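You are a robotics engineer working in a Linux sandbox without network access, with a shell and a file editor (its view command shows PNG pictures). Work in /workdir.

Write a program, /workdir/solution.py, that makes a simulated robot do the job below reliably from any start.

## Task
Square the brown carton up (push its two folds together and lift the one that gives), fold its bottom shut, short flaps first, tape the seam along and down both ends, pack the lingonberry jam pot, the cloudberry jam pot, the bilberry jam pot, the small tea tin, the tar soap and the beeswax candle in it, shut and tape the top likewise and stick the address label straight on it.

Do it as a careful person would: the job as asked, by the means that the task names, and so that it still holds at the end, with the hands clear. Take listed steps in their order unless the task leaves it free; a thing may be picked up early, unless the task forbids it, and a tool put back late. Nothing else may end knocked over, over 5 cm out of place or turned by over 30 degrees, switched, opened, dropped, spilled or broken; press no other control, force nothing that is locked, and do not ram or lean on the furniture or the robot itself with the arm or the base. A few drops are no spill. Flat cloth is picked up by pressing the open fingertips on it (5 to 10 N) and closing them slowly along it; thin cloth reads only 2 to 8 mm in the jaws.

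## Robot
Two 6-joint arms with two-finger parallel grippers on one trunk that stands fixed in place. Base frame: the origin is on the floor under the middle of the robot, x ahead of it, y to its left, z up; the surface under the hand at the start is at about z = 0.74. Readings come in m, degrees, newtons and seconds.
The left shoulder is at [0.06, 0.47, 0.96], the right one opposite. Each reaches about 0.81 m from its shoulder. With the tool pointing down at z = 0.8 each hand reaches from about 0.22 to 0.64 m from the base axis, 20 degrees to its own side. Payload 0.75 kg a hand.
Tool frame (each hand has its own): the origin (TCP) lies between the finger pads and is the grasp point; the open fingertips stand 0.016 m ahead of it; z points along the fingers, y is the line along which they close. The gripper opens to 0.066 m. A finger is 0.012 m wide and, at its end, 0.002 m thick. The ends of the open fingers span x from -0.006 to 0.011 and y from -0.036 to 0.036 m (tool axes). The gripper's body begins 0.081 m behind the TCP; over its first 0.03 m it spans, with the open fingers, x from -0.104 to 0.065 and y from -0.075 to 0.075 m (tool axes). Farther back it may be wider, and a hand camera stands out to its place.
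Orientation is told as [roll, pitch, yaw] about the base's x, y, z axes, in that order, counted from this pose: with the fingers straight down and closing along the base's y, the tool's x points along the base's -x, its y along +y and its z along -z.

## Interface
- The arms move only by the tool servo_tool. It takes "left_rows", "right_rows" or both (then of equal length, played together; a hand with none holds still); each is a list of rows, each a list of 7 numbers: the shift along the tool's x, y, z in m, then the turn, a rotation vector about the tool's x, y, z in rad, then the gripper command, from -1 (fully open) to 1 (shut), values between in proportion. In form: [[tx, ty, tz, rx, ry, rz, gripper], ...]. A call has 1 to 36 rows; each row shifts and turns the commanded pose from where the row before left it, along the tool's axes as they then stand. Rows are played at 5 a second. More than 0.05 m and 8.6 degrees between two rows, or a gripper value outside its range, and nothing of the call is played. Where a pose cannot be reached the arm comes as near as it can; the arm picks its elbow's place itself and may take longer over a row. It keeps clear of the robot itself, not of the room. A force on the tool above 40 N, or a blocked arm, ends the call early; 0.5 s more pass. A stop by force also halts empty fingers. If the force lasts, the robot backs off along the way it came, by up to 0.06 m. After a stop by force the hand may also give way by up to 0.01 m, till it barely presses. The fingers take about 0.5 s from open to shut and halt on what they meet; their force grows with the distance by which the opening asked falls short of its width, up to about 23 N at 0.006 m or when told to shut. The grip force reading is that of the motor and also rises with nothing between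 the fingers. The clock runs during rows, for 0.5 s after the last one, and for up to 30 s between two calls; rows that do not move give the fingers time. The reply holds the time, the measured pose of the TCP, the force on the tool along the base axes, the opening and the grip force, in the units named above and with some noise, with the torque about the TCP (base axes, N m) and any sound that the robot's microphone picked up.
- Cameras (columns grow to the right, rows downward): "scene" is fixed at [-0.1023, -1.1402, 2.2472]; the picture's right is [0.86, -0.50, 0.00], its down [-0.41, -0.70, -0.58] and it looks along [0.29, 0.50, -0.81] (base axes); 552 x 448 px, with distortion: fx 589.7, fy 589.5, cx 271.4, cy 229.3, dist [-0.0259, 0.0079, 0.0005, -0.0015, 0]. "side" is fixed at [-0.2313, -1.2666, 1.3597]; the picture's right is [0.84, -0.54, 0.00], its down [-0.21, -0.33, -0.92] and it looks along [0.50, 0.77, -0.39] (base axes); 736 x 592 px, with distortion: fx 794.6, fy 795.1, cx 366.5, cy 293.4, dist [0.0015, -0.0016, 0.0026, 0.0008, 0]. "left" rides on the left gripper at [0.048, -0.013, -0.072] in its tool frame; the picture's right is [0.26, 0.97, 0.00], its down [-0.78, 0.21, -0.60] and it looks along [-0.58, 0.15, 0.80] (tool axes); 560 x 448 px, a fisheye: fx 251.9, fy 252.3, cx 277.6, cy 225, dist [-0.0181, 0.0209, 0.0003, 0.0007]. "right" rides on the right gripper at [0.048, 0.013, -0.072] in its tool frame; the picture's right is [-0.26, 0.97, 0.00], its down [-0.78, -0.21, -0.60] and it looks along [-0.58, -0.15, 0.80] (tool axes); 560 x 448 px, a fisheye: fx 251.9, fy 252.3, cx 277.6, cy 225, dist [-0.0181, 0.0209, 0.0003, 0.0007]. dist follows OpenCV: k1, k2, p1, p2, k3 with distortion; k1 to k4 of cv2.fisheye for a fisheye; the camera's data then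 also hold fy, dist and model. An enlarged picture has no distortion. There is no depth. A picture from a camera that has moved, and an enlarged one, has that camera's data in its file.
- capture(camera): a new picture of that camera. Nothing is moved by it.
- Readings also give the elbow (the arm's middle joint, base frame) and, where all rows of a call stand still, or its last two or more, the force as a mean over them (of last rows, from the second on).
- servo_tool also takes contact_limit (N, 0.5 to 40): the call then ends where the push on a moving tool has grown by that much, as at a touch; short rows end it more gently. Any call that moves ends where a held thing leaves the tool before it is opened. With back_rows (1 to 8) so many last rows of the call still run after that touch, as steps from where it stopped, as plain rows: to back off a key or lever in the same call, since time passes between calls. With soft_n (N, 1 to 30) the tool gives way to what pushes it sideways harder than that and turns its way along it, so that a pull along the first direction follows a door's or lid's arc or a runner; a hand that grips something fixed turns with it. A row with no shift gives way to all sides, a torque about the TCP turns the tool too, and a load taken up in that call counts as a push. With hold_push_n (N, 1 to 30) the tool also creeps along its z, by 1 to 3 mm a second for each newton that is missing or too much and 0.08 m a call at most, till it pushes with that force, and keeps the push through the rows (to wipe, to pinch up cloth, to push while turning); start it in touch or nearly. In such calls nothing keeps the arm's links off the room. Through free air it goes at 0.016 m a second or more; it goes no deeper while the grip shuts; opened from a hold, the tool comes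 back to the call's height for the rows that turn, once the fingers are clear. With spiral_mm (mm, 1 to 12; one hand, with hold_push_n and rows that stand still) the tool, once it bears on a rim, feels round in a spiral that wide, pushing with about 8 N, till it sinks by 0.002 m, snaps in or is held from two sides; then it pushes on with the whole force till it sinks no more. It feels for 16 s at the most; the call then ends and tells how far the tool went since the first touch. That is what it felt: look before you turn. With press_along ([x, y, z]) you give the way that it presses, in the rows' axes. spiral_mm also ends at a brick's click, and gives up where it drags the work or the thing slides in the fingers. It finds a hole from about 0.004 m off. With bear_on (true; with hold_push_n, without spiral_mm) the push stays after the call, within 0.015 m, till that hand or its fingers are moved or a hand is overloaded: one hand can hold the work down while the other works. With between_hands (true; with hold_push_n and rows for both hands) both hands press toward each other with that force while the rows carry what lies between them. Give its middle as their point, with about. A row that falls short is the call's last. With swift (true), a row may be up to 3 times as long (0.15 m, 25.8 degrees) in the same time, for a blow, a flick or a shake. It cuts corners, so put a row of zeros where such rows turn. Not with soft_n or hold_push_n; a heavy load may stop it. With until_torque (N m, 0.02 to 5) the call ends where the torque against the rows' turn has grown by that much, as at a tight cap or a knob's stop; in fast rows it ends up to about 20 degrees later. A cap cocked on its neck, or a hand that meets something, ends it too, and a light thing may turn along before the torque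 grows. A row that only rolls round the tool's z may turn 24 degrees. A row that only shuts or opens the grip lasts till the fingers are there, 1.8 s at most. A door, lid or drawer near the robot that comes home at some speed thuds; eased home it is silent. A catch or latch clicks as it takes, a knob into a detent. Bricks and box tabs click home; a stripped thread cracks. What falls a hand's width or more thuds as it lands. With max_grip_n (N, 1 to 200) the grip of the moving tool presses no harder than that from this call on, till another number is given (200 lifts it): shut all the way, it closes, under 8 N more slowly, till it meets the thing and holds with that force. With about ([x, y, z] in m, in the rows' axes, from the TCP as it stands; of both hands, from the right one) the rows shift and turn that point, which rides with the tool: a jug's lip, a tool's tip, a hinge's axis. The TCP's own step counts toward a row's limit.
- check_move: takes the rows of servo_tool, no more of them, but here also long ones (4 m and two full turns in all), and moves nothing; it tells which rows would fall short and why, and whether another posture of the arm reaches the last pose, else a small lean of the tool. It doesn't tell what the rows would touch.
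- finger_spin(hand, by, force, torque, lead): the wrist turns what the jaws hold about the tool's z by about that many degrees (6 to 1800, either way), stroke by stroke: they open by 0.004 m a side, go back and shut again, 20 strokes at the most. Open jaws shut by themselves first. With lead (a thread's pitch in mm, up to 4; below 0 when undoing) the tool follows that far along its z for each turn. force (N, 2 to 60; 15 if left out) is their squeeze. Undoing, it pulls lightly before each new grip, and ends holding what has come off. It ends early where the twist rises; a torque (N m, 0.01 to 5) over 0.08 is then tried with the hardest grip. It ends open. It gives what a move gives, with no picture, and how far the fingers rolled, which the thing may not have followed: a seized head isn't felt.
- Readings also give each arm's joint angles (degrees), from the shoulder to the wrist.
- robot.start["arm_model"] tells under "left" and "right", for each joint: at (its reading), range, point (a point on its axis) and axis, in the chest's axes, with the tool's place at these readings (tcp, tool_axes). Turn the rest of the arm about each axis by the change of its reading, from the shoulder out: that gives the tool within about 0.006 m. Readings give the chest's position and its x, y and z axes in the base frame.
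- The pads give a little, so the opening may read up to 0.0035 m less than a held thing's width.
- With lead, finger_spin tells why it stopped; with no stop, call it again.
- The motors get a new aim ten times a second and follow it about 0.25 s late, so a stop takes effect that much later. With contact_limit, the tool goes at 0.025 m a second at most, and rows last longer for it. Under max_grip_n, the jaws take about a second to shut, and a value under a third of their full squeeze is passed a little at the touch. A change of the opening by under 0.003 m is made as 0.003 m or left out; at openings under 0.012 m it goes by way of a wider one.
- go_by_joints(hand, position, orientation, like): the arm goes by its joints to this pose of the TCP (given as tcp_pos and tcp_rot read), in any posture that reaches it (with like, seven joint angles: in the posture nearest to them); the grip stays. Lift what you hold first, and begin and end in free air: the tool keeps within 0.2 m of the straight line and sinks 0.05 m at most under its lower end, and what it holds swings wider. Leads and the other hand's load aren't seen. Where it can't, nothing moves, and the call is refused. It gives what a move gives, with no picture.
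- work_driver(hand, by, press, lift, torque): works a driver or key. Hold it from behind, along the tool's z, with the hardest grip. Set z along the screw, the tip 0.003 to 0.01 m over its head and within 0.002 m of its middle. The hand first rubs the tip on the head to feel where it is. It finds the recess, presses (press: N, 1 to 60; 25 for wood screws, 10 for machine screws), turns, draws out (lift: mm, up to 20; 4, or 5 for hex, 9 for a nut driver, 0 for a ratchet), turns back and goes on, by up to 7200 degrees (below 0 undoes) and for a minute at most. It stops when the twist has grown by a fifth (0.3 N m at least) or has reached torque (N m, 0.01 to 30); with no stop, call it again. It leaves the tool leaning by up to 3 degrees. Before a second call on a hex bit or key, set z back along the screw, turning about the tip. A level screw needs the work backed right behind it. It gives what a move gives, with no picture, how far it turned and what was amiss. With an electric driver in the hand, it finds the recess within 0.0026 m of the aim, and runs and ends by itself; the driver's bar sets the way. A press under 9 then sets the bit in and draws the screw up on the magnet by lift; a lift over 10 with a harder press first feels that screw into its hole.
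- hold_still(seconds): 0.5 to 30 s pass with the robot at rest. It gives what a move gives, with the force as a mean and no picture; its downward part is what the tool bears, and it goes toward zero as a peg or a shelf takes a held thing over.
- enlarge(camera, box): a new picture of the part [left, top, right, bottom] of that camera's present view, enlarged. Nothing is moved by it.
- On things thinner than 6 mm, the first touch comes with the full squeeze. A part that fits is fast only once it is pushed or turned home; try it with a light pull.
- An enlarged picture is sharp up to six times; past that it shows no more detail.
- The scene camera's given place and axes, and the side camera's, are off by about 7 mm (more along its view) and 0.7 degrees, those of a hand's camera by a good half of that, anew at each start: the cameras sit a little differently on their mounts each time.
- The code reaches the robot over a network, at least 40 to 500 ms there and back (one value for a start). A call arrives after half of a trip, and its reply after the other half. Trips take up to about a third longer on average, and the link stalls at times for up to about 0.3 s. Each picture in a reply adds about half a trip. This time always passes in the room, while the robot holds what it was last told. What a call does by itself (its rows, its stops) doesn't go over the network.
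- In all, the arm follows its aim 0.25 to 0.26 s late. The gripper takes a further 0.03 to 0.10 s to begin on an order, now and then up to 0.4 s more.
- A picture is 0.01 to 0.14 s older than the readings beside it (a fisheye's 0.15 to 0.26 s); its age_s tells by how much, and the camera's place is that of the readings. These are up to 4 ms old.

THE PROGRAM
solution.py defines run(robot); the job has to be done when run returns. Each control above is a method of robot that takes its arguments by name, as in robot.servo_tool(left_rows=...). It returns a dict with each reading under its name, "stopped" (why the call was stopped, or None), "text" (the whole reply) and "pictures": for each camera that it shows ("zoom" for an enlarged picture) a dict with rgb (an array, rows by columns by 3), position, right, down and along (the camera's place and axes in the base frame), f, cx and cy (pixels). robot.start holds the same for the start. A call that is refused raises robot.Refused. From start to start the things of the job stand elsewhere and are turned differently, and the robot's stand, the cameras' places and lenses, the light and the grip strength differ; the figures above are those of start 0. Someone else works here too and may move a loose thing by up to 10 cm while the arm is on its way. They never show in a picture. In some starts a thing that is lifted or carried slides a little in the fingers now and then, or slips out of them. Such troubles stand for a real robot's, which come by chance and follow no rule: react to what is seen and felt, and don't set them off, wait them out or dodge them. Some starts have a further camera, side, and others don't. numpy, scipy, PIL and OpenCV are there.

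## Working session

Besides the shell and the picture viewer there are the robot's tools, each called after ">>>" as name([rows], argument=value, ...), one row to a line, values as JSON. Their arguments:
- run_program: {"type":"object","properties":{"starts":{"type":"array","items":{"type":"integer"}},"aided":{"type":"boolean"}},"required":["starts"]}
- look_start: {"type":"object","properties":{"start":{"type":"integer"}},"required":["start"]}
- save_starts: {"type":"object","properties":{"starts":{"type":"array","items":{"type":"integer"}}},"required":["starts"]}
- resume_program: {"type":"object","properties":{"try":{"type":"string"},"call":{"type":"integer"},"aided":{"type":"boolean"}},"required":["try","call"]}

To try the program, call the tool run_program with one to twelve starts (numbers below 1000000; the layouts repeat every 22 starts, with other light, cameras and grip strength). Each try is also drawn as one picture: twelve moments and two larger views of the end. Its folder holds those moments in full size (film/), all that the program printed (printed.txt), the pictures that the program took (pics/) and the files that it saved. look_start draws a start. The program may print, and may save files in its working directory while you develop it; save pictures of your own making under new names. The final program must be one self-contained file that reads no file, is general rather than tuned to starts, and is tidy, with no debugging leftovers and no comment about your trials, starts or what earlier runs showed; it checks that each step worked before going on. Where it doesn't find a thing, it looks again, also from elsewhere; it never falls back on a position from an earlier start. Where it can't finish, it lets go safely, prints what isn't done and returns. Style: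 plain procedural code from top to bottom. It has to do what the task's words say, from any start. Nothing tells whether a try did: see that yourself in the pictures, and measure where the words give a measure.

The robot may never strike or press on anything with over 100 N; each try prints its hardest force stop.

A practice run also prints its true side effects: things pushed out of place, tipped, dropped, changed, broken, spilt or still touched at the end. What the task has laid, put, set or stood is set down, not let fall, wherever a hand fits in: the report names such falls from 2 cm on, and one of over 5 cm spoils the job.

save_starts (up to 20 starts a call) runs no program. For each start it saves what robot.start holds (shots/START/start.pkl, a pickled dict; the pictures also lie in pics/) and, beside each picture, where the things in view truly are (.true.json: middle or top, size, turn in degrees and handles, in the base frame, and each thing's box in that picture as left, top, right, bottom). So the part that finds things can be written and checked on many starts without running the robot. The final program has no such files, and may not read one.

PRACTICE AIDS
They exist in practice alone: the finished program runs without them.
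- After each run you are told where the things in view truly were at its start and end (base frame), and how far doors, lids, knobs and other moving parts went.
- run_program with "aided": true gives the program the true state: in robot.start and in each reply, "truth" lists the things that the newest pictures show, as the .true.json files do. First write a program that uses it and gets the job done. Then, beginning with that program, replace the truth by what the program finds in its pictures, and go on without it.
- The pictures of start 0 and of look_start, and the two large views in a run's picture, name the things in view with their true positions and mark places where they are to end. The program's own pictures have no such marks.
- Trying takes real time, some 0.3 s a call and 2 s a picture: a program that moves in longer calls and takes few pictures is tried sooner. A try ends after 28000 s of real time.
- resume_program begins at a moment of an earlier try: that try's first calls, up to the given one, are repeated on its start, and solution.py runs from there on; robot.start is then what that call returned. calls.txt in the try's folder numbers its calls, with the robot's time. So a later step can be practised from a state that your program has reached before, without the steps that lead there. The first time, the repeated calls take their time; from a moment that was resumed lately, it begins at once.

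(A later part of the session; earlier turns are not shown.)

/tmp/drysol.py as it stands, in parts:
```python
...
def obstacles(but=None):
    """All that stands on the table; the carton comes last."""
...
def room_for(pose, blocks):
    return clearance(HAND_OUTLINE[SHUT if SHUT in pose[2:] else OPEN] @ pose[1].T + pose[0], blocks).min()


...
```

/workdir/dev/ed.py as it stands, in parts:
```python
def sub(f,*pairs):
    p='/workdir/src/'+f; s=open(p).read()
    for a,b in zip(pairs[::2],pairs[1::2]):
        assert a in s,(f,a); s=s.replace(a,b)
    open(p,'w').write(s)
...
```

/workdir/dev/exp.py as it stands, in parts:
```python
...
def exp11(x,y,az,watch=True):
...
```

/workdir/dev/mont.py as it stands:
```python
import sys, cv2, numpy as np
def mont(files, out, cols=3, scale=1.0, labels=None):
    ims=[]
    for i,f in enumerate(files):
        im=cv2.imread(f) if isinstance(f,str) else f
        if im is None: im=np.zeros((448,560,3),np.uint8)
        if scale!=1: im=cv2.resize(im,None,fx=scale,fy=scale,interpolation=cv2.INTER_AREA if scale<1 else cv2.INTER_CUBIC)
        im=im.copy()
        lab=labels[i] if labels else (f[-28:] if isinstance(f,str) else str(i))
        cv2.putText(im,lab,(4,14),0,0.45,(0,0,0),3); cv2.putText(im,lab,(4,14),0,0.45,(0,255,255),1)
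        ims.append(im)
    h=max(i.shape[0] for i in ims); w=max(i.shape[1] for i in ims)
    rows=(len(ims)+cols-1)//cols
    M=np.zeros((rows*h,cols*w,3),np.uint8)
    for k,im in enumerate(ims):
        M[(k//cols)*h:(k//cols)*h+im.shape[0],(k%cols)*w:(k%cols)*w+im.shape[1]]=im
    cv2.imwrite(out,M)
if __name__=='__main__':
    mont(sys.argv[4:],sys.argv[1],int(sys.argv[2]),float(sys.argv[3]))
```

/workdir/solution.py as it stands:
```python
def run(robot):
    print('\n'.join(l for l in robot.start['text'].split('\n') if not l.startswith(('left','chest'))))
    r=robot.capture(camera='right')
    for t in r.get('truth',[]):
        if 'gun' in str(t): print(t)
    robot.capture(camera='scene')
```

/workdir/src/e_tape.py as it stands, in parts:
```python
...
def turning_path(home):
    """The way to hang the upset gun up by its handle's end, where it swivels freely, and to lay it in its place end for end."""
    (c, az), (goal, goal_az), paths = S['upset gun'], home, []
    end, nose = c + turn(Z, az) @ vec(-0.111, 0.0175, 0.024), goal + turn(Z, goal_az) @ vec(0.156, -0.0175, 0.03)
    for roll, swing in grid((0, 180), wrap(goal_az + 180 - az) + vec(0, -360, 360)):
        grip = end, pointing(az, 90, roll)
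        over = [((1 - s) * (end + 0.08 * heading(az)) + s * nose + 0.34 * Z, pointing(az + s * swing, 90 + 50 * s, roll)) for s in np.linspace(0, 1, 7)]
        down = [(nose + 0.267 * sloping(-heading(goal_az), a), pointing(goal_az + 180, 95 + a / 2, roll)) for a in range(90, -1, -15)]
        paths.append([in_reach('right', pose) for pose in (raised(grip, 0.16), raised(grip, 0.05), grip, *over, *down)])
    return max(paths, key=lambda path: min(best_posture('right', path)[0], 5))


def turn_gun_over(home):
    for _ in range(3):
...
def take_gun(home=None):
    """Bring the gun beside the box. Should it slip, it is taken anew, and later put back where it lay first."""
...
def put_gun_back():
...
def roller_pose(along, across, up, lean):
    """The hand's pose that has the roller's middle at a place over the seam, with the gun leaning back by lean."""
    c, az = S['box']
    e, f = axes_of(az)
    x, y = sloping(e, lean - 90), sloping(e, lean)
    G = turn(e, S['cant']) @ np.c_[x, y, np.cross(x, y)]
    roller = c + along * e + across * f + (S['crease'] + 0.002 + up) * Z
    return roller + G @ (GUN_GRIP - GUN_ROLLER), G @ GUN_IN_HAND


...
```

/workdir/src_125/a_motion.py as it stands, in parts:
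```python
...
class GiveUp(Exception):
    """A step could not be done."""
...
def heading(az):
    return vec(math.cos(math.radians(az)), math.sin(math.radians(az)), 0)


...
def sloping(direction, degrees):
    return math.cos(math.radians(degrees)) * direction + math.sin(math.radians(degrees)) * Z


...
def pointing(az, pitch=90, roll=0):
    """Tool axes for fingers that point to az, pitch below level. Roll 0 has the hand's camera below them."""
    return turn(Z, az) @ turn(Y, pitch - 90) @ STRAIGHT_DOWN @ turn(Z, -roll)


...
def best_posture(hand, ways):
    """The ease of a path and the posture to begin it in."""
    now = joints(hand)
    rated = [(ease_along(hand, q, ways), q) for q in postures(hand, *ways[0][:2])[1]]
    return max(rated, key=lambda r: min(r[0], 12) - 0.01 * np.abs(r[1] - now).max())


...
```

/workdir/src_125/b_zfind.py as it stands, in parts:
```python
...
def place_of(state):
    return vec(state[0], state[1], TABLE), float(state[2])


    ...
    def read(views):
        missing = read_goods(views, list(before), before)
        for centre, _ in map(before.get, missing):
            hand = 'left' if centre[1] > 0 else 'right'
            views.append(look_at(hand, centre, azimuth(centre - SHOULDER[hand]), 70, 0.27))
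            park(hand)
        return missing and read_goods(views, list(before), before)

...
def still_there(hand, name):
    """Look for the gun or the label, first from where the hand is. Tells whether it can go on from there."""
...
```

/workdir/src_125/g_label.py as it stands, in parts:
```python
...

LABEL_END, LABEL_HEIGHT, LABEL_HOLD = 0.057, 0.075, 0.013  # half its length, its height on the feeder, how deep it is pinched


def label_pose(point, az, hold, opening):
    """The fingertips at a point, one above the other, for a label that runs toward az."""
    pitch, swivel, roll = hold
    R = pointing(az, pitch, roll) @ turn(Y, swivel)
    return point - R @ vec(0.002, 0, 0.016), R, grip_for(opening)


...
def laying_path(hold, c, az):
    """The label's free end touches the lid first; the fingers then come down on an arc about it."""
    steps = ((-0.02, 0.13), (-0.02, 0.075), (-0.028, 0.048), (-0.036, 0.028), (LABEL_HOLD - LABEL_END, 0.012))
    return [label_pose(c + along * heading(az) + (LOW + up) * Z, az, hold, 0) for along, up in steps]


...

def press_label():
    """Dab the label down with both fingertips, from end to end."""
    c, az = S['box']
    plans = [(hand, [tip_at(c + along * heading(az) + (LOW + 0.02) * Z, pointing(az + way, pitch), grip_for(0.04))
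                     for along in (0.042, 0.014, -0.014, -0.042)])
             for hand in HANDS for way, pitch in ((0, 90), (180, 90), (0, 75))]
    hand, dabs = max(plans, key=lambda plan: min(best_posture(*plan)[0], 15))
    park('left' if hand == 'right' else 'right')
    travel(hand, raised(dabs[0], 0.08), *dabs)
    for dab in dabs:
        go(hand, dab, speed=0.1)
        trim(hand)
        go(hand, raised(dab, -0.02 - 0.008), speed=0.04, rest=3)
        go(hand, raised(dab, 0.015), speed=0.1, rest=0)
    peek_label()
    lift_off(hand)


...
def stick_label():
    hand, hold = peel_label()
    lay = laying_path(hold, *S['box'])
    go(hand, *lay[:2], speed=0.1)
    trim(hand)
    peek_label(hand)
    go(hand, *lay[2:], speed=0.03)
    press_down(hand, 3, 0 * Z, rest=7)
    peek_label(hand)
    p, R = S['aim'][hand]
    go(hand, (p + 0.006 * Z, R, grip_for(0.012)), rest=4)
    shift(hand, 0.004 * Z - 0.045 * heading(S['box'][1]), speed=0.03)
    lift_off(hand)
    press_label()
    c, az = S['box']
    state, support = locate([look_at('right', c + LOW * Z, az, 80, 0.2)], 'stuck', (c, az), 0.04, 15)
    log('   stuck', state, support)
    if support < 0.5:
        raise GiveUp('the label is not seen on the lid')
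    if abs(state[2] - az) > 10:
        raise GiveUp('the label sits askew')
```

```bash
cd /workdir && grep -E "SHOT|LOW|fallen|gun \[|ERR|!!|GAVE|turn_gun" runs/130_start163/log.txt | cut -c1-200; python3 dev/mont.py /tmp/m.png 5 0.5 runs/130_start163/p*_scene.png
```

```text
   gun [ 0.528 -0.586 -8.322] 0.88
  ERR still_there gun -2,-3,-1.3 cpu 0
   LOW EASE (travel) -1 right turn_gun_over:1971
[243] t648 T turn_gun_over:1971 r p [ 0.412 -0.584  0.919] e [-4  3 -5] [0 1 0] b [0 0 0] F [-7  3 -1] gap 66 j [-20   9 106   5  67 172]
  SHOT 1 (66, -7.0, [0.559, -0.586, 0.992], array([22., -4., 15.]), array([ 62., -21., 100.])) 0.0217 33.3
   LOW EASE -1 right go2:3007
  SHOT 7 (115, 154.0, [0.265, -0.3, 0.994], array([20.,  4., 19.]), array([ 60., -11., 103.])) 0.0217 32.9
   LOW EASE -1 right go2:3007
  SHOT 8 (112, 154.0, [0.271, -0.302, 0.923], array([20.,  4., 18.]), array([ 64., -12., 100.])) 0.0217 32.7
  SHOT 10 (111, 169.0, [0.379, -0.376, 0.883], array([18.,  2., 23.]), array([ 42.,  -5., 115.])) 0.0224 33.1
  SHOT 14 (176, 152.0, [0.44, -0.394, 0.767], array([-15.,  -1.,  21.]), array([-109.,  -16.,   22.])) 0.0217 33.3
   fallen gun {'gun': (array([  0.617,  -0.476, -20.717]), np.float64(0.4130289839915366)), 'upset gun': (array([  0.442,  -0.399, 149.917]), np.float64(0.8707203165600798))}
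[272] t707 T turn_gun_over:1971 r p [ 0.524 -0.47   0.917] e [-6  0 -7] [0 2 0] b [0 0 0] F [-11   0   0] gap 66 j [-2 26 81  5 76 32]
   upset gun [  0.445  -0.4   150.607] 0.72
  ERR still_there upset gun +7,+2,-0.4 cpu 0
  SHOT 1 (120, 155.0, [0.416, -0.385, 0.984], array([21.,  1., 21.]), array([ 66.,  16., 104.])) 0.0217 32.5
  SHOT 7 (71, -15.0, [0.696, -0.621, 0.977], array([16.,  7., 22.]), array([ 60.,  25., 104.])) 0.0217 32.6
  SHOT 8 (70, -15.0, [0.698, -0.621, 0.911], array([15.,  8., 22.]), array([ 61.,  25., 104.])) 0.0217 32.6
  SHOT 10 (72, -18.0, [0.568, -0.592, 0.889], array([14.,  4., 24.]), array([ 43.,  20., 112.])) 0.0217 32.7
  SHOT 14 (6, -13.0, [0.508, -0.578, 0.773], array([-16.,   0.,  16.]), array([-109.,   21.,   15.])) 0.0217 32.5
   fallen gun {'gun': (array([  0.505,  -0.578, -13.261]), np.float64(0.9098183812451717)), 'upset gun': (array([ 0.508, -0.574,  4.453]), np.float64(0.5951578245323486))}
  SHOT end None 0.0655 0.1
```

View /tmp/m.png

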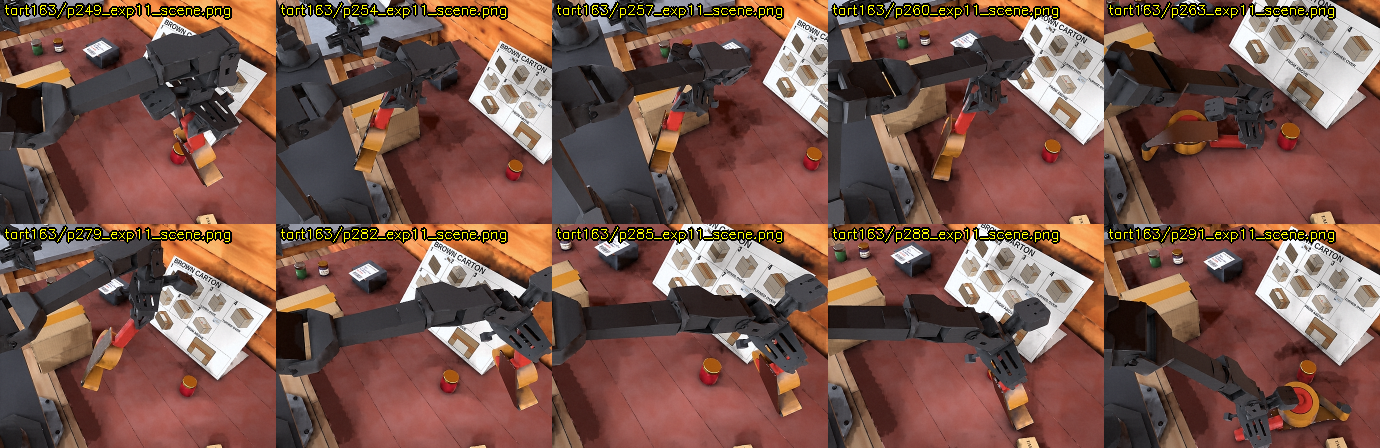

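```bash
cd /workdir && python3 - <<'E'
exec(open('/workdir/dev/ed.py').read())
sub('e_tape.py', """        over = [((1 - s) * (end + 0.08 * heading(az)) + s * nose + 0.34 * Z, pointing(az + s * swing, 90 + 50 * s, roll)) for s in np.linspace(0, 1, 7)]
        down = [(nose + 0.267 * sloping(-heading(goal_az), a), pointing(goal_az + 180, 95 + a / 2, roll)) for a in range(90, -1, -15)]
""", """        down = [(nose + 0.267 * sloping(-heading(goal_az), a), pointing(goal_az + 180, 95 + 0.6 * a, roll)) for a in range(75, -1, -15)]
        first, last = end + 0.08 * heading(az) + 0.34 * Z, down[0][0] + 0.08 * Z
        over = [(first + s * (last - first), pointing(az + s * swing, 90 + 50 * s, roll)) for s in np.linspace(0, 1, 7)]
""")
sub('g_label.py', '''def press_label():
    """Dab the label down with both fingertips, from end to end."""
    c, az = S['box']
''', '''def press_label(c, az):
    """Dab the label at that place down with both fingertips, from end to end."""
''')
sub('g_label.py', '''    press_label()
    c, az = S['box']
''', '''    c, az = S['box']
    press_label(c, az)
''')
sub('g_label.py', '''        raise GiveUp('the label is not seen on the lid')
''', '''        raise GiveUp('the label is not seen on the lid')
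    if np.linalg.norm(state[:2] - c[:2]) > 0.02:
        press_label(*place_of(state))
''')
import re,glob,numpy as np
for f in sorted(glob.glob('/workdir/runs/*/log.txt')):
    if int(f.split('/')[3][:3])<95: continue
    t=open(f).read()
    m=re.findall(r'   stuck \[(.*?)\]',t)
    if m:
        b=re.findall(r'   box \[(.*?)\]',t,re.S)
        if b:
            s=np.array(m[-1].split(),float); b=np.array(b[-1].split(),float)[:3]
            print(f.split('/')[3].replace('start',''),((s-b)*[1000,1000,1]).round().astype(int),end='; ')
E
```

```text
095_47 [-1  0  0]; 095_49 [ 2  0 -1]; 095_51 [-10   0  -1]; 095_52 [-2 -2  0]; 095_56 [8 4 1]; 095_60 [4 3 2]; 095_62 [ 2 -1  1]; 095_64 [ 1 -2  0]; 097_46 [8 7 1]; 099_66 [ 7 -7 -1]; 099_67 [0 7 0]; 099_71 [ 1 -1  0]; 099_74 [-1 -5  0]; 099_77 [10 -4  0]; 099_79 [-2  1  0]; 100_68 [12  0  1]; 100_70 [6 5 1]; 100_80 [3 5 1]; 100_81 [ 0 -1  0]; 100_82 [ 3 -8  0]; 100_83 [4 3 3]; 100_85 [-1  3  0]; 100_86 [ 5 -2  0]; 101_87 [-1  0  1]; 101_88 [ 5 -4  0]; 101_89 [-1  9 -1]; 101_91 [-2  5  0]; 101_93 [-2 -1  0]; 101_94 [6 1 1]; 101_95 [-3 -5  0]; 101_96 [ 2 -1  0]; 102_100 [7 1 0]; 102_102 [5 0 1]; 102_103 [ 3 -3  1]; 102_84 [4 1 0]; 102_92 [8 2 1]; 102_97 [ 3 -3  2]; 102_98 [ 3 -2  0]; 114_104 [5 2 2]; 114_105 [15 -7  2]; 114_106 [ 8 -2 -1]; 114_107 [5 2 2]; 114_108 [-61   1  -2]; 114_111 [-4  4  1]; 114_112 [-4  2  1]; 115_106 [2 2 1]; 115_109 [ 5 -1  1]; 115_110 [-1 -7  0]; 115_113 [-3  2  0]; 115_114 [ 7 -1  1]; 115_116 [-2  0  0]; 115_117 [ 0 -2  1]; 115_118 [6 5 1]; 115_119 [5 1 1]; 116_115 [0 1 0]; 116_120 [ 8 -5  1]; 116_121 [ 3 -5  0]; 116_122 [4 6 1]; 116_123 [ 1 -1  1]; 116_124 [5 4 0]; 116_125 [ 1 -5  0]; 116_126 [ 0 -2  0]; 116_127 [ 1 -1  1]; 116_128 [2 0 0]; 116_129 [3 4 0]; 116_130 [ 0 -2  0]; 123_110 [-2 -2  0];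 123_119 [5 1 1]; 123_121 [11 -4  0]; 123_122 [-2  5  1]; 123_128 [4 0 0]; 123_129 [-4  1  0]; 124_106 [2 3 0]; 124_114 [7 2 1]; 124_122 [-3  3  1]; 124_131 [1 3 0]; 124_133 [0 5 0]; 124_135 [0 2 0]; 124_137 [ 1  1 -1]; 124_139 [ 1 -7 -1]; 
```

```bash
cd /workdir && awk '/==== *stick_label/{p=1} p' runs/114_start108/log.txt | tail -42 | head -24 | cut -c1-190; ls runs/114_start108/p*stick_label*.png | tail -9; python3 dev/mont.py /tmp/m.png 4 0.7 $(ls runs/114_start108/p*stick_label*.png | tail -8); awk '/==== *stick_label/{p=1} p' runs/114_start107/log.txt | tail -38 | head -17 | cut -c1-190
```

```text
[743] t1336 peel_label:2380 r p [ 0.506 -0.031  0.822] e [-1  0 -3] [0 0 0] b [2 3 6] F [-8 -8  3] gap 40 j [ 52  45  82 -77  31   7]
[744] t1338 peel_label:2381 r p [ 0.506 -0.029  0.827] e [-1  2  2] [0 0 0] b [2 3 6] F [ -9 -10  10] gap 4 j [ 52  45  82 -77  31   7]
   pinched 0.0035
[745] t1340 peel_label:2385 r p [ 0.509 -0.032  0.823] e [ 1  0 -1] [0 0 0] b [2 3 6] F [-5 -6  4] gap 40 j [ 52  45  81 -76  31   6]
[746] t1343 peel_label:2391 r p [ 0.458 -0.046  0.909] e [  1   1 -16] [-1  1  0] b [2 3 6] F [ 4  6 -6] gap 40 j [ 56  29  92 -64  36  -4]
label plan ('right', (38, 0, 90))
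[747] t1344 T peel_label:2373 r p [ 0.456 -0.048  0.907] e [  0  -2 -18] [-1  1  0] b [0 0 0] F [ 5  8 -4] gap 40 j [ 56  29  92 -64  36  -5]
   label [ 0.563 -0.016 16.194] 0.93
  ERR still_there label +5,-2,-0.8 cpu 0
[749] t1346 peel_label:2377 r p [ 0.465 -0.046  0.816] e [-5 -5 -9] [-1  1  0] b [0 0 0] F [-6 -7  4] gap 40 j [ 55  41  92 -83  33  17]
   label on feeder [ 0.558 -0.016 16.442] 0.8690343418169072
[751] t1348 peel_label:2380 r p [ 0.504 -0.033  0.823] e [ 2 -1 -2] [0 0 0] b [5 4 7] F [-7 -7  3] gap 40 j [ 52  45  82 -77  32   8]
[752] t1350 peel_label:2381 r p [ 0.503 -0.032  0.824] e [1 0 0] [-1  0  0] b [5 4 7] F [-8 -9  7] gap 0 j [ 53  45  82 -76  32   7]
   pinched 0.0
[753] t1354 peel_label:2386 r p [ 0.434 -0.052  0.958] e [  2   0 -17] [-1  1  0] b [5 4 7] F [ 1  1 -5] gap 0 j [ 58  22  93 -58  42 -11]
   label on feeder [ 0.586 -0.03  17.558] 0.2629156576298146
[755] t1359 stick_label:2398 r p [ 0.335 -0.258  0.929] e [5 3 5] [1 0 0] b [5 4 7] F [0 2 5] gap 0 j [ 58  -6 141 -78  46  27]
[756] t1362 stick_label:2401 r p [ 0.307 -0.26   0.862] e [0 1 2] [1 0 0] b [1 2 3] F [2 2 4] gap 0 j [ 64   5 147 -92  48  53]
[757] t1364 press_down:247 r p [ 0.307 -0.26   0.852] e [ 0  1 -9] [0 0 0] b [1 2 3] F [1 1 4] gap 0 j [ 64   8 147 -94  48  56]
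[758] t1366 stick_label:2405 r p [ 0.308 -0.261  0.856] e [ 1  0 -2] [0 0 0] b [1 2 3] F [0 4 0] gap 12 j [ 64   7 147 -94  48  54]
[759] t1368 stick_label:2406 r p [ 0.265 -0.263  0.859] e [ 3 -1 -3] [0 0 0] b [1 2 3] F [ 6  6 -7] gap 12 j [ 75   4 150 -84  53  55]
[760] t1370 lift_off:1420 r p [ 0.262 -0.264  0.954] e [ 0 -2 -8] [-1  0  0] b [1 2 3] F [ 2  1 -6] gap 12 j [ 75 -16 144 -64  61  22]
[761] t1371 travel:306 r p [ 0.261 -0.264  0.954] e [ 0 -2 -8] [-1  0  0] b [1 2 3] F [ 1  0 -6] gap 40 j [ 75 -16 144 -64  61  22]
[762] t1373 T press_label:2343 r p [ 0.402 -0.264  0.949] e [-3 -2 -6] [-1  1  0] b [0 0 0] F [-8 -5 -2] gap 40 j [30 12 95  0 77 27]
runs/114_start108/p733_stick_label_left.png
runs/114_start108/p735_stick_label_right.png
runs/114_start108/p740_stick_label_right.png
runs/114_start108/p742_stick_label_right.png
runs/114_start108/p748_stick_label_right.png
runs/114_start108/p750_stick_label_right.png
runs/114_start108/p754_stick_label_right.png
runs/114_start108/p778_stick_label_right.png
[698] t1402 T peel_label:2373 l p [0.465 0.001 0.916] e [-1  1 -5] [1 1 0] b [0 0 0] F [ 1 -2  3] gap 40 j [-52  30  99 -26 -18 -84]
   label [ 0.576 -0.02  -5.382] 0.92
  ERR still_there label +3,+1,-0.4 cpu 0
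[700] t1404 peel_label:2377 l p [0.486 0.003 0.81 ] e [ -4   5 -11] [1 1 0] b [0 0 0] F [-6  6  6] gap 40 j [-49  45  95 -11 -27 -98]
   label on feeder [ 0.573 -0.018 -5.344] 0.8462970377434635
[702] t1407 peel_label:2380 l p [ 0.522 -0.004  0.82 ] e [-1  1 -1] [0 0 0] b [ 4 -4  9] F [-8  8  4] gap 40 j [ -47   48   87   -7  -23 -100]
[703] t1409 peel_label:2381 l p [ 0.526 -0.006  0.83 ] e [ 3 -1  9] [-1 -1  0] b [ 4 -4  9] F [-8  6  7] gap 0 j [ -47   48   86   -7  -23 -100]
   pinched 0.0
[704] t1414 peel_label:2386 l p [ 0.454 -0.     0.959] e [  3  -3 -12] [1 0 0] b [ 4 -4  9] F [ 5 -5 -6] gap 0 j [-53  24  99 -45 -13 -65]
   label on feeder [ 0.563 -0.038 -4.733] 0.006570167855132851
[706] t1418 stick_label:2398 l p [ 0.35  -0.1    0.924] e [ 0 -5  4] [0 0 0] b [ 4 -4  9] F [0 0 4] gap 0 j [-70  34  90 -69 -25 -48]
[707] t1421 stick_label:2401 l p [ 0.332 -0.091  0.859] e [7 1 2] [0 0 1] b [3 0 6] F [ 1 -1  5] gap 0 j [-72  40  95 -55 -32 -66]
[708] t1423 press_down:247 l p [ 0.332 -0.092  0.856] e [ 7  1 -1] [ 0 -1  0] b [3 0 6] F [-2  4  7] gap 0 j [-72  40  95 -53 -33 -68]
[709] t1425 stick_label:2405 l p [ 0.332 -0.091  0.857] e [ 7  1 -5] [ 0 -1  1] b [3 0 6] F [ 1 -4  1] gap 11 j [-72  40  95 -54 -33 -66]
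[710] t1428 stick_label:2406 l p [ 0.293 -0.084  0.856] e [ 12   2 -10] [ 1 -1  1] b [3 0 6] F [ 5 -8 -2] gap 11 j [-77  38  99 -59 -37 -65]
[711] t1430 lift_off:1420 l p [ 0.284 -0.084  0.94 ] e [  3   3 -26] [2 0 1] b [3 0 6] F [ 1 -2 -5] gap 12 j [-78  27  98 -80 -32 -42]
[712] t1431 travel:306 l p [ 0.283 -0.084  0.941] e [  2   2 -25] [2 0 0] b [3 0 6] F [ 1 -5 -6] gap 66 j [-78  27  98 -79 -31 -42]
```

View /tmp/m.png

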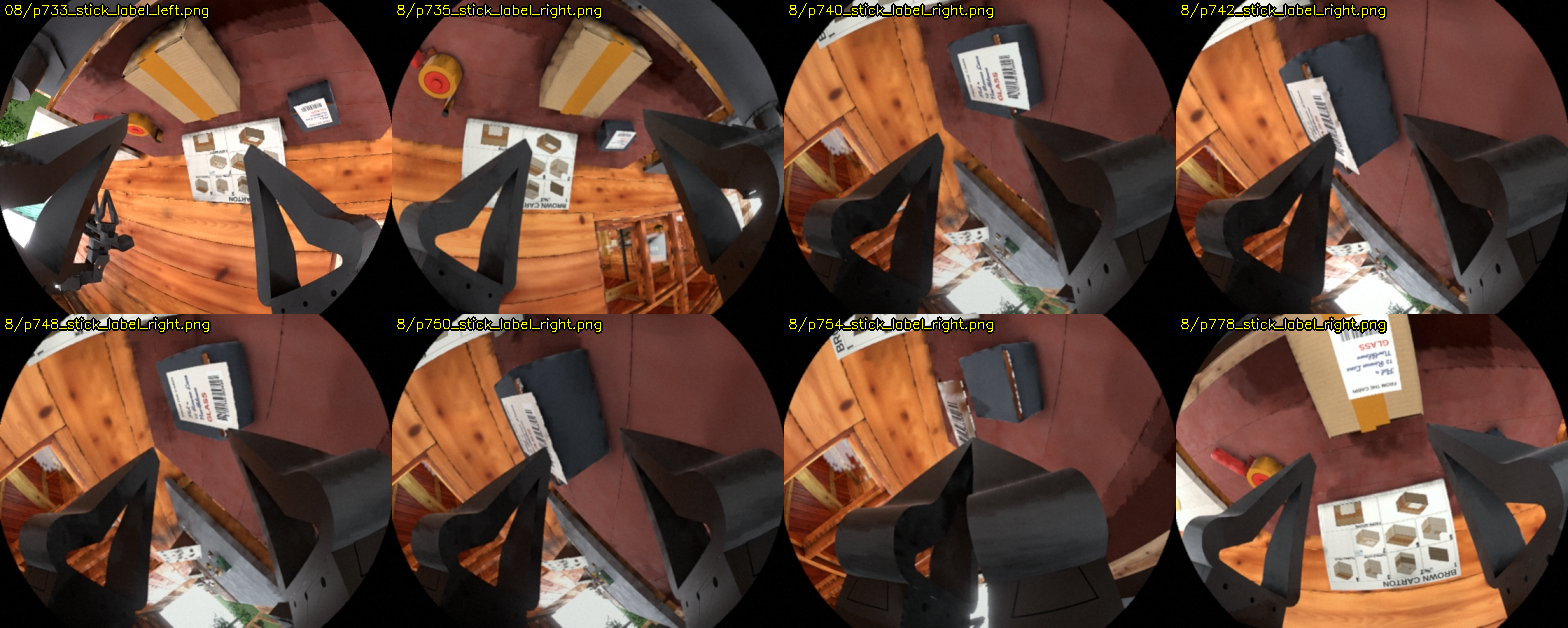

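```bash
cd /workdir && python3 - <<'E'
import glob,cv2,numpy as np
T=[]
for s in (154,155,156,157,158,159,160,161,162,164):
    p=sorted(glob.glob(f'runs/125_start{s}/pics/*.png'), key=lambda p:int(p.split('/')[-1].split('_')[0]))[-2]
    T.append((str(s),p))
T+=[('108','runs/114_start108/p754_stick_label_right.png'),('107',sorted(glob.glob('runs/114_start107/p*stick_label*.png'))[-2])]
I=[]
for n,p in T:
    im=cv2.resize(cv2.imread(p)[20:260,180:440],None,fx=1.0,fy=1.0); cv2.putText(im,n,(4,18),0,.6,(0,255,255),2); I.append(im)
cv2.imwrite('/tmp/m.png',np.vstack([np.hstack(I[:6]),np.hstack(I[6:])]))
E
grep -l "stick_label_side\|stick_label_scene" -r /dev/null; ls runs/*/p*stick_label_s*.png | cut -d/ -f2 | uniq | tail -8
```

```text
101_start96
102_start100
102_start102
102_start103
102_start84
102_start92
102_start97
102_start98
```

View /tmp/m.png

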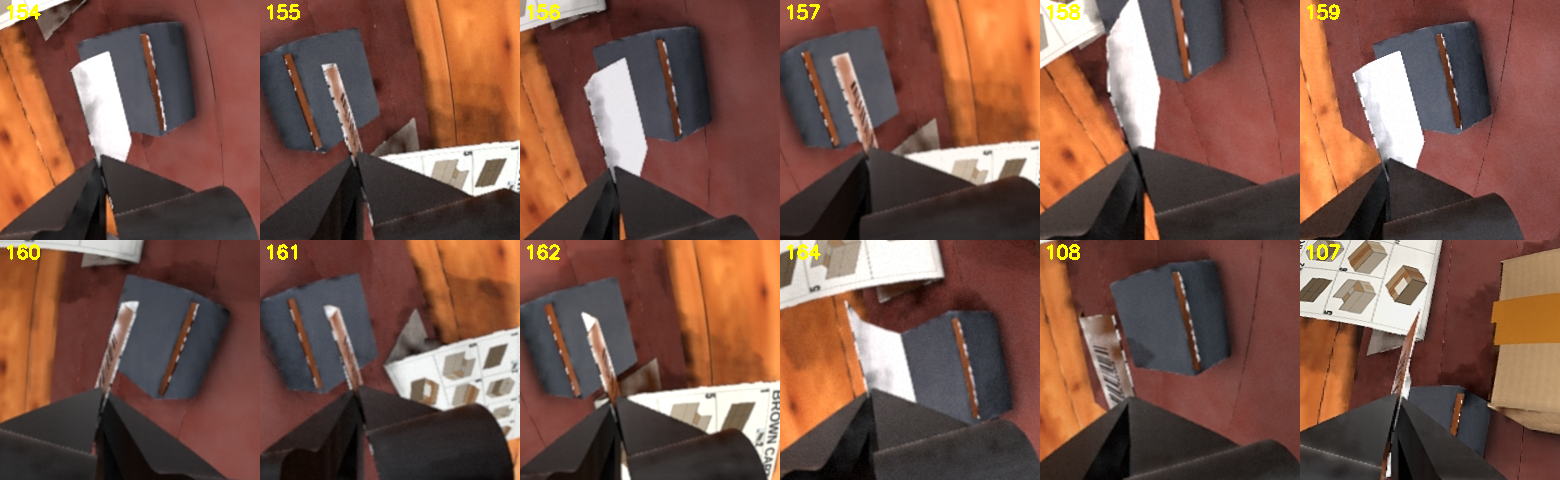

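```bash
cd /workdir && python3 - <<'E'
exec(open('/workdir/dev/ed.py').read())
sub('g_label.py', '''how deep it is pinched
''', '''how deep it is pinched
LABEL_AHEAD = 0.012  # of the lid's middle, since its glue may cling to a finger that draws back
''')
sub('g_label.py', "label_pose(c + along * heading(az) + (LOW + up) * Z, az, hold, 0)", "label_pose(c + (LABEL_AHEAD + along) * heading(az) + (LOW + up) * Z, az, hold, 0)")
sub('g_label.py', '''    c, az = S['box']
    press_label(c, az)
''', '''    az = S['box'][1]
    c = S['box'][0] + LABEL_AHEAD * heading(az)
    press_label(c, az)
''')
sub('g_label.py', "0.004 * Z - 0.045 * heading", "0.004 * Z - 0.04 * heading")
sub('g_label.py', "'stuck', (c, az), 0.04, 15)", "'stuck', (c, az), 0.05, 15)")
E
sed -n '/^def stick_label/,$p' src/g_label.py; cat dev/dryall.sh; cat >> dev/exp.py <<'E'
def exp12():
    exp11(0.47,-0.42,-20,False); home=(vec(.509,-.581,TABLE),-14.0)
    take_gun(home); put_gun_back(); still_there('right','gun')
E
python3 dev/mk.py 'exp12' 123_start119 236
```

```text
def stick_label():
    hand, hold = peel_label()
    lay = laying_path(hold, *S['box'])
    go(hand, *lay[:2], speed=0.1)
    trim(hand)
    peek_label(hand)
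    go(hand, *lay[2:], speed=0.03)
    press_down(hand, 3, 0 * Z, rest=7)
    peek_label(hand)
    p, R = S['aim'][hand]
    go(hand, (p + 0.006 * Z, R, grip_for(0.012)), rest=4)
    shift(hand, 0.004 * Z - 0.04 * heading(S['box'][1]), speed=0.03)
    lift_off(hand)
    az = S['box'][1]
    c = S['box'][0] + LABEL_AHEAD * heading(az)
    press_label(c, az)
    state, support = locate([look_at('right', c + LOW * Z, az, 80, 0.2)], 'stuck', (c, az), 0.05, 15)
    log('   stuck', state, support)
    if support < 0.5:
        raise GiveUp('the label is not seen on the lid')
    if np.linalg.norm(state[:2] - c[:2]) > 0.02:
        press_label(*place_of(state))
    if abs(state[2] - az) > 10:
        raise GiveUp('the label sits askew')
cd /workdir; python3 dev/mk.py "$(cat dev/ALL)" && (python3 dev/dry.py $(seq 0 10) > /tmp/a.txt 2>&1 & python3 dev/dry.py $(seq 11 21) > /tmp/b.txt 2>&1; wait; cat /tmp/a.txt /tmp/b.txt | grep -v '^GAVE' | sed 's/MOVE //g; s/  */ /g; s/0\././g; s/\[ /[/g; s/LOW EASE/E/g; s/==== end//; s/ [0-9:]*$//'| cut -c1-700)
/workdir/runs/123_start119 236 236
```

>>> resume_program(try="125_start163", call=362, aided=true)

```text
start 163: the program ran to its end; ended at 788 s after 55 calls; force stops 1, the hardest at 40 N; side effects: none; picture: runs/131_start163/film.png
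truly, at the start (base frame, m): brown carton middle [0.448, -0.206, 0.742], turned -69.0 degrees; lingonberry jam pot middle [0.614, -0.046, 0.771], turned -141.0 degrees; brown carton inside top [0.409, -0.222, 0.818], turned -69.0 degrees; cloudberry jam pot middle [0.404, 0.085, 0.771], turned 140.0 degrees; bilberry jam pot middle [0.515, 0.242, 0.771], turned -14.0 degrees; small tea tin middle [0.416, 0.276, 0.774], turned -126.0 degrees; tar soap middle [0.399, -0.024, 0.753], turned -167.0 degrees; beeswax candle middle [0.315, 0.12, 0.769], turned 53.0 degrees; address label middle [0.643, 0.073, 0.815], turned -79.0 degrees; brown carton left bottom flap middle [0.36, -0.208, 0.748], turned to 0.0 degrees (shut 90.0, open 0.0); brown carton left wall middle [0.437, -0.178, 0.748], turned to 2.0 degrees (shut 90.0, open 0.0); brown carton front bottom flap middle [0.367, -0.238, 0.742], turned to 0.0 degrees (shut 90.0, open 0.0); brown carton left top flap middle [0.514, -0.148, 0.748], turned to 0.0 degrees (shut 90.0, open 0.0); brown carton front top flap middle [0.528, -0.175, 0.742], turned to 0.0 degrees (shut 90.0, open 0.0); brown carton back bottom flap middle [0.422, -0.377, 0.751], turned to 0.0 degrees (shut 90.0, open 0.0); brown carton back wall middle [0.502, -0.346, 0.751], turned to 178.0 degrees (shut 90.0, open 0.0)
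truly, at the end (base frame, m): lingonberry jam pot middle [0.634, -0.513, 0.771], turned 101.0 degrees; brown carton inside top [0.324, -0.125, 0.906], turned -179.0 degrees; cloudberry jam pot middle [0.447, -0.691, 0.771], turned 170.0 degrees; bilberry jam pot middle [0.515, 0.242, 0.771], turned -14.0 degrees; small tea tin middle [0.416, 0.276, 0.774], turned -126.0 degrees; tar soap middle [0.565, -0.721, 0.753], turned -111.0 degrees; beeswax candle middle [0.352, -0.665, 0.769], turned 53.0 degrees; address label middle [0.643, 0.073, 0.815], turned -79.0 degrees; red tape gun middle [0.51, -0.579, 0.769], turned -4.0 degrees; brown carton front bottom flap middle [0.323, -0.087, 0.912], turned to 90.3 degrees (shut 90.0, open 0.0); brown carton right bottom flap middle [0.252, -0.128, 0.908], turned to 90.0 degrees (shut 90.0, open 0.0); brown carton left bottom flap middle [0.389, -0.123, 0.908], turned to 90.0 degrees (shut 90.0, open 0.0); brown carton back bottom flap middle [0.318, -0.164, 0.912], turned to 90.2 degrees (shut 90.0, open 0.0); brown carton right wall middle [0.214, -0.127, 0.864], turned to 87.4 degrees (shut 90.0, open 0.0); brown carton left wall middle [0.427, -0.124, 0.864], turned to 87.4 degrees (shut 90.0, open 0.0); brown carton back wall middle [0.318, -0.202, 0.864], turned to 92.6 degrees (shut 90.0, open 0.0)
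truly, parts that move: brown carton left bottom flap turns from 90 (shut) to 0 (open) degrees: 0 at the start, 0 to 90 on the way, 90 at the end; brown carton left wall turns from 90 (shut) to 0 (open) degrees: 2 at the start, 2 to 87.4 on the way, 87.4 at the end; brown carton front bottom flap turns from 90 (shut) to 0 (open) degrees: 0 at the start, 0 to 90.3 on the way, 90.3 at the end; brown carton left top flap turns from 90 (shut) to 0 (open) degrees: 0 at the start, 0 to 0 on the way, 0 at the end; brown carton front top flap turns from 90 (shut) to 0 (open) degrees: 0 at the start, -2 to 0 on the way, -2 at the end; brown carton back bottom flap turns from 90 (shut) to 0 (open) degrees: 0 at the start, 0 to 90.2 on the way, 90.2 at the end; brown carton back wall turns from 90 (shut) to 0 (open) degrees: 178 at the start, 92.6 to 178 on the way, 92.6 at the end; brown carton right bottom flap turns from 90 (shut) to 0 (open) degrees: 90 at the start, 90 to 90 on the way, 90 at the end
```

```bash
cd /workdir && grep -E "SHOT|LOW|fallen|gun \[|ERR|!!|GAVE|turn_gun|handle" runs/131_start163/log.txt | cut -c1-200
```

```text
   gun [  0.524  -0.58  -10.446] 0.9
  ERR still_there gun -2,-3,-0.4 cpu 0
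[243] t650 T turn_gun_over:1972 r p [ 0.408 -0.577  0.919] e [-4  0 -5] [0 1 0] b [0 0 0] F [-6  1 -1] gap 66 j [-19   8 107   5  66  -5]
[244] t652 turn_gun_over:1976 r p [ 0.41  -0.577  0.812] e [-2  0 -2] [0 0 0] b [0 0 0] F [1 0 4] gap 50 j [-19  20 114   5  47  -5]
[245] t654 turn_gun_over:1978 r p [ 0.412 -0.578  0.765] e [0 0 1] [0 0 0] b [2 0 2] F [2 0 4] gap 50 j [-19  27 115   5  40  -5]
[246] t656 turn_gun_over:1979 r p [ 0.412 -0.578  0.765] e [0 0 1] [0 0 0] b [2 0 2] F [ 2 -2  6] gap 22 j [-19  27 115   5  39  -5]
[249] !! ['stopped in row 17 (right hand): the force on the tool passed its limit at 40 N (the readings are from after the stop); the commanded pose is now the m']
[249] t676 turn_gun_over:1981 r p [ 0.36  -0.399  0.781] e [0 0 0] [0 0 0] b [0 0 0] F [-2  1  3] gap 22 j [  13   14  134   -2   28 -138]
[250] t677 turn_gun_over:1982 r p [ 0.36  -0.399  0.781] e [0 0 0] [0 0 0] b [0 0 0] F [-1  0  1] gap 66 j [  13   14  134   -2   28 -138]
   fallen gun {'gun': (array([  0.476,  -0.42 , -23.18 ]), np.float64(0.528100456978382)), 'upset gun': (array([  0.465,  -0.45 , -20.532]), np.float64(0.8576347488157066))}
[258] t699 T turn_gun_over:1972 r p [ 0.361 -0.396  0.919] e [-6 -1 -5] [-1  1  0] b [0 0 0] F [-7 -1 -1] gap 66 j [  12   -2  120    4   64 -145]
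   upset gun [  0.465  -0.446 -20.546] 0.73
  ERR still_there upset gun -1,-1,-0.5 cpu 0
[260] t701 turn_gun_over:1976 r p [ 0.367 -0.391  0.813] e [ 0 -1 -1] [0 1 0] b [0 0 0] F [2 0 4] gap 50 j [  12   12  127    5   42 -144]
[261] t703 turn_gun_over:1978 r p [ 0.367 -0.389  0.764] e [-1  1  0] [0 0 0] b [0 1 1] F [2 1 3] gap 50 j [  12   20  128    5   32 -144]
[262] t705 turn_gun_over:1979 r p [ 0.367 -0.389  0.764] e [-1  1  0] [0 0 0] b [0 1 1] F [2 0 4] gap 22 j [  13   20  128    4   32 -143]
[265] t725 turn_gun_over:1981 r p [ 0.396 -0.57   0.775] e [-1  1  5] [0 0 0] b [0 1 1] F [-11   3  18] gap 22 j [-19  21 123   6  32  -2]
[266] t728 turn_gun_over:1982 r p [ 0.394 -0.568  0.77 ] e [-3  3  0] [0 0 0] b [0 1 1] F [-3  0  2] gap 66 j [-19  22 123   6  31  -2]
   fallen gun {'gun': (array([  0.505,  -0.576, -12.883]), np.float64(0.9355611187247264)), 'upset gun': (array([  0.497,  -0.614, -13.889]), np.float64(0.5892643230131365))}
  SHOT end None 0.0655 0.2
   gun [  0.506  -0.578 -12.793] 0.89
  ERR still_there gun -0,-2,-0.8 cpu 0
   handle 0.32552600238189755
   gun [ 0.508 -0.582 -4.9  ] 0.87
  ERR still_there gun -2,-3,-0.9 cpu 0
```

```bash
cd /workdir && python3 - <<'E'
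exec(open('/workdir/dev/ed.py').read())
sub('e_tape.py', "    return max(paths, key=lambda path: min(best_posture('right', path)[0], 5))\n\n\ndef turn_gun_over", "    return max(paths, key=lambda path: min(best_posture('right', path)[0], 5) + 300 * min(room_for(path[2], obstacles()[2:]), 0.02))\n\n\ndef turn_gun_over")
E
time bash dev/dryall.sh | sed 's/.*\(.\{150\}\)$/\1/' | cut -c1-160; python3 dev/mk.py final && python3 -m py_compile solution.py && python3 -m pyflakes solution.py 2>&1 | head -3; grep -cE "^\s*(log|peek)" solution.py; wc -l solution.py
```

```text
0 cpu 8 M8 P2 | label plan None | label plan ('right', (38, 0, 90)) |  819 t1648
1 cpu 5 M8 P1 | label plan None | label plan ('right', (38, 0, -90)) |  790 t1607
2 cpu 11 M8 P3 | label plan None | label plan ('right', (38, 0, 90)) |  852 t1691 21:06:23 | NEAR fix r place_carton 11 | NEAR fix r lift_tube
3 cpu 6 M7 P1 | label plan None | label plan ('right', (38, 0, -90)) |  778 t1579
4 cpu 6 M8 P2 | label plan ('left', (38, 0, 90)) |  813 t1619 21:06:35 | NEAR fix r lift_tube
5 cpu 6 M7 P2 | label plan None | label plan ('right', (38, 0, 90)) |  807 t1626 21:06:41 | NEAR fix r lift_tube
6 cpu 6 M7 P2 | label plan ('left', (30, 0, 90)) |  806 t1609
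7 cpu 6 M6 P2 | label plan None | label plan ('right', (38, 0, -90)) |  788 t1590
8 cpu 7 M9 P2 | label plan None | label plan ('right', (38, 0, -90)) |  828 t1654
9 cpu 5 M7 P1 | label plan ('left', (38, 20, 90)) |  773 t1555
10 cpu 7 M7 P2 | label plan None | label plan ('right', (38, 20, 90)) |  807 t1625 21:07:13 | NEAR fix r place_carton
11 cpu 7 M8 P1 | label plan ('left', (30, 0, 90)) |  786 t1557
12 cpu 6 M8 P2 | label plan ('left', (30, 0, 90)) |  817 t1623
13 cpu 7 M9 P2 | label plan None | label plan ('right', (38, 20, 90)) |  830 t1674
14 cpu 6 M7 P1 | label plan ('left', (30, 0, 90)) |  776 t1562
15 cpu 6 M7 P2 | label plan None | label plan ('right', (38, 0, 90)) |  810 t1621
16 cpu 5 M8 P2 | label plan ('left', (30, 35, 90)) |  813 t1626 21:06:37 | E r pick_up -2 | E r carry -2
17 cpu 6 M7 P2 | label plan ('left', (30, 35, 90)) |  803 t1605
18 cpu 6 M8 P1 | label plan ('left', (30, 0, 90)) |  790 t1591
19 cpu 8 M7 P2 | label plan ('left', (30, 35, 90)) |  804 t1616 21:06:56 | NEAR fix r place_carton
20 cpu 6 M8 P2 | label plan None | label plan ('right', (38, 0, 90)) |  823 t1632 21:07:03 | NEAR small r place_carton 0 | NEAR fix r lift_tube
21 cpu 6 M8 P1 | label plan None | label plan ('right', (38, 0, 90)) |  795 t1620
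python3.13: No module named pyflakes
0
2555 solution.py
real	1m14.946s
user	2m20.661s
sys	0m1.889s
```

```bash
cd /workdir && cp solution.py final_132.py && rm -rf src_132 && cp -r src src_132
```

```text
(no output)
```

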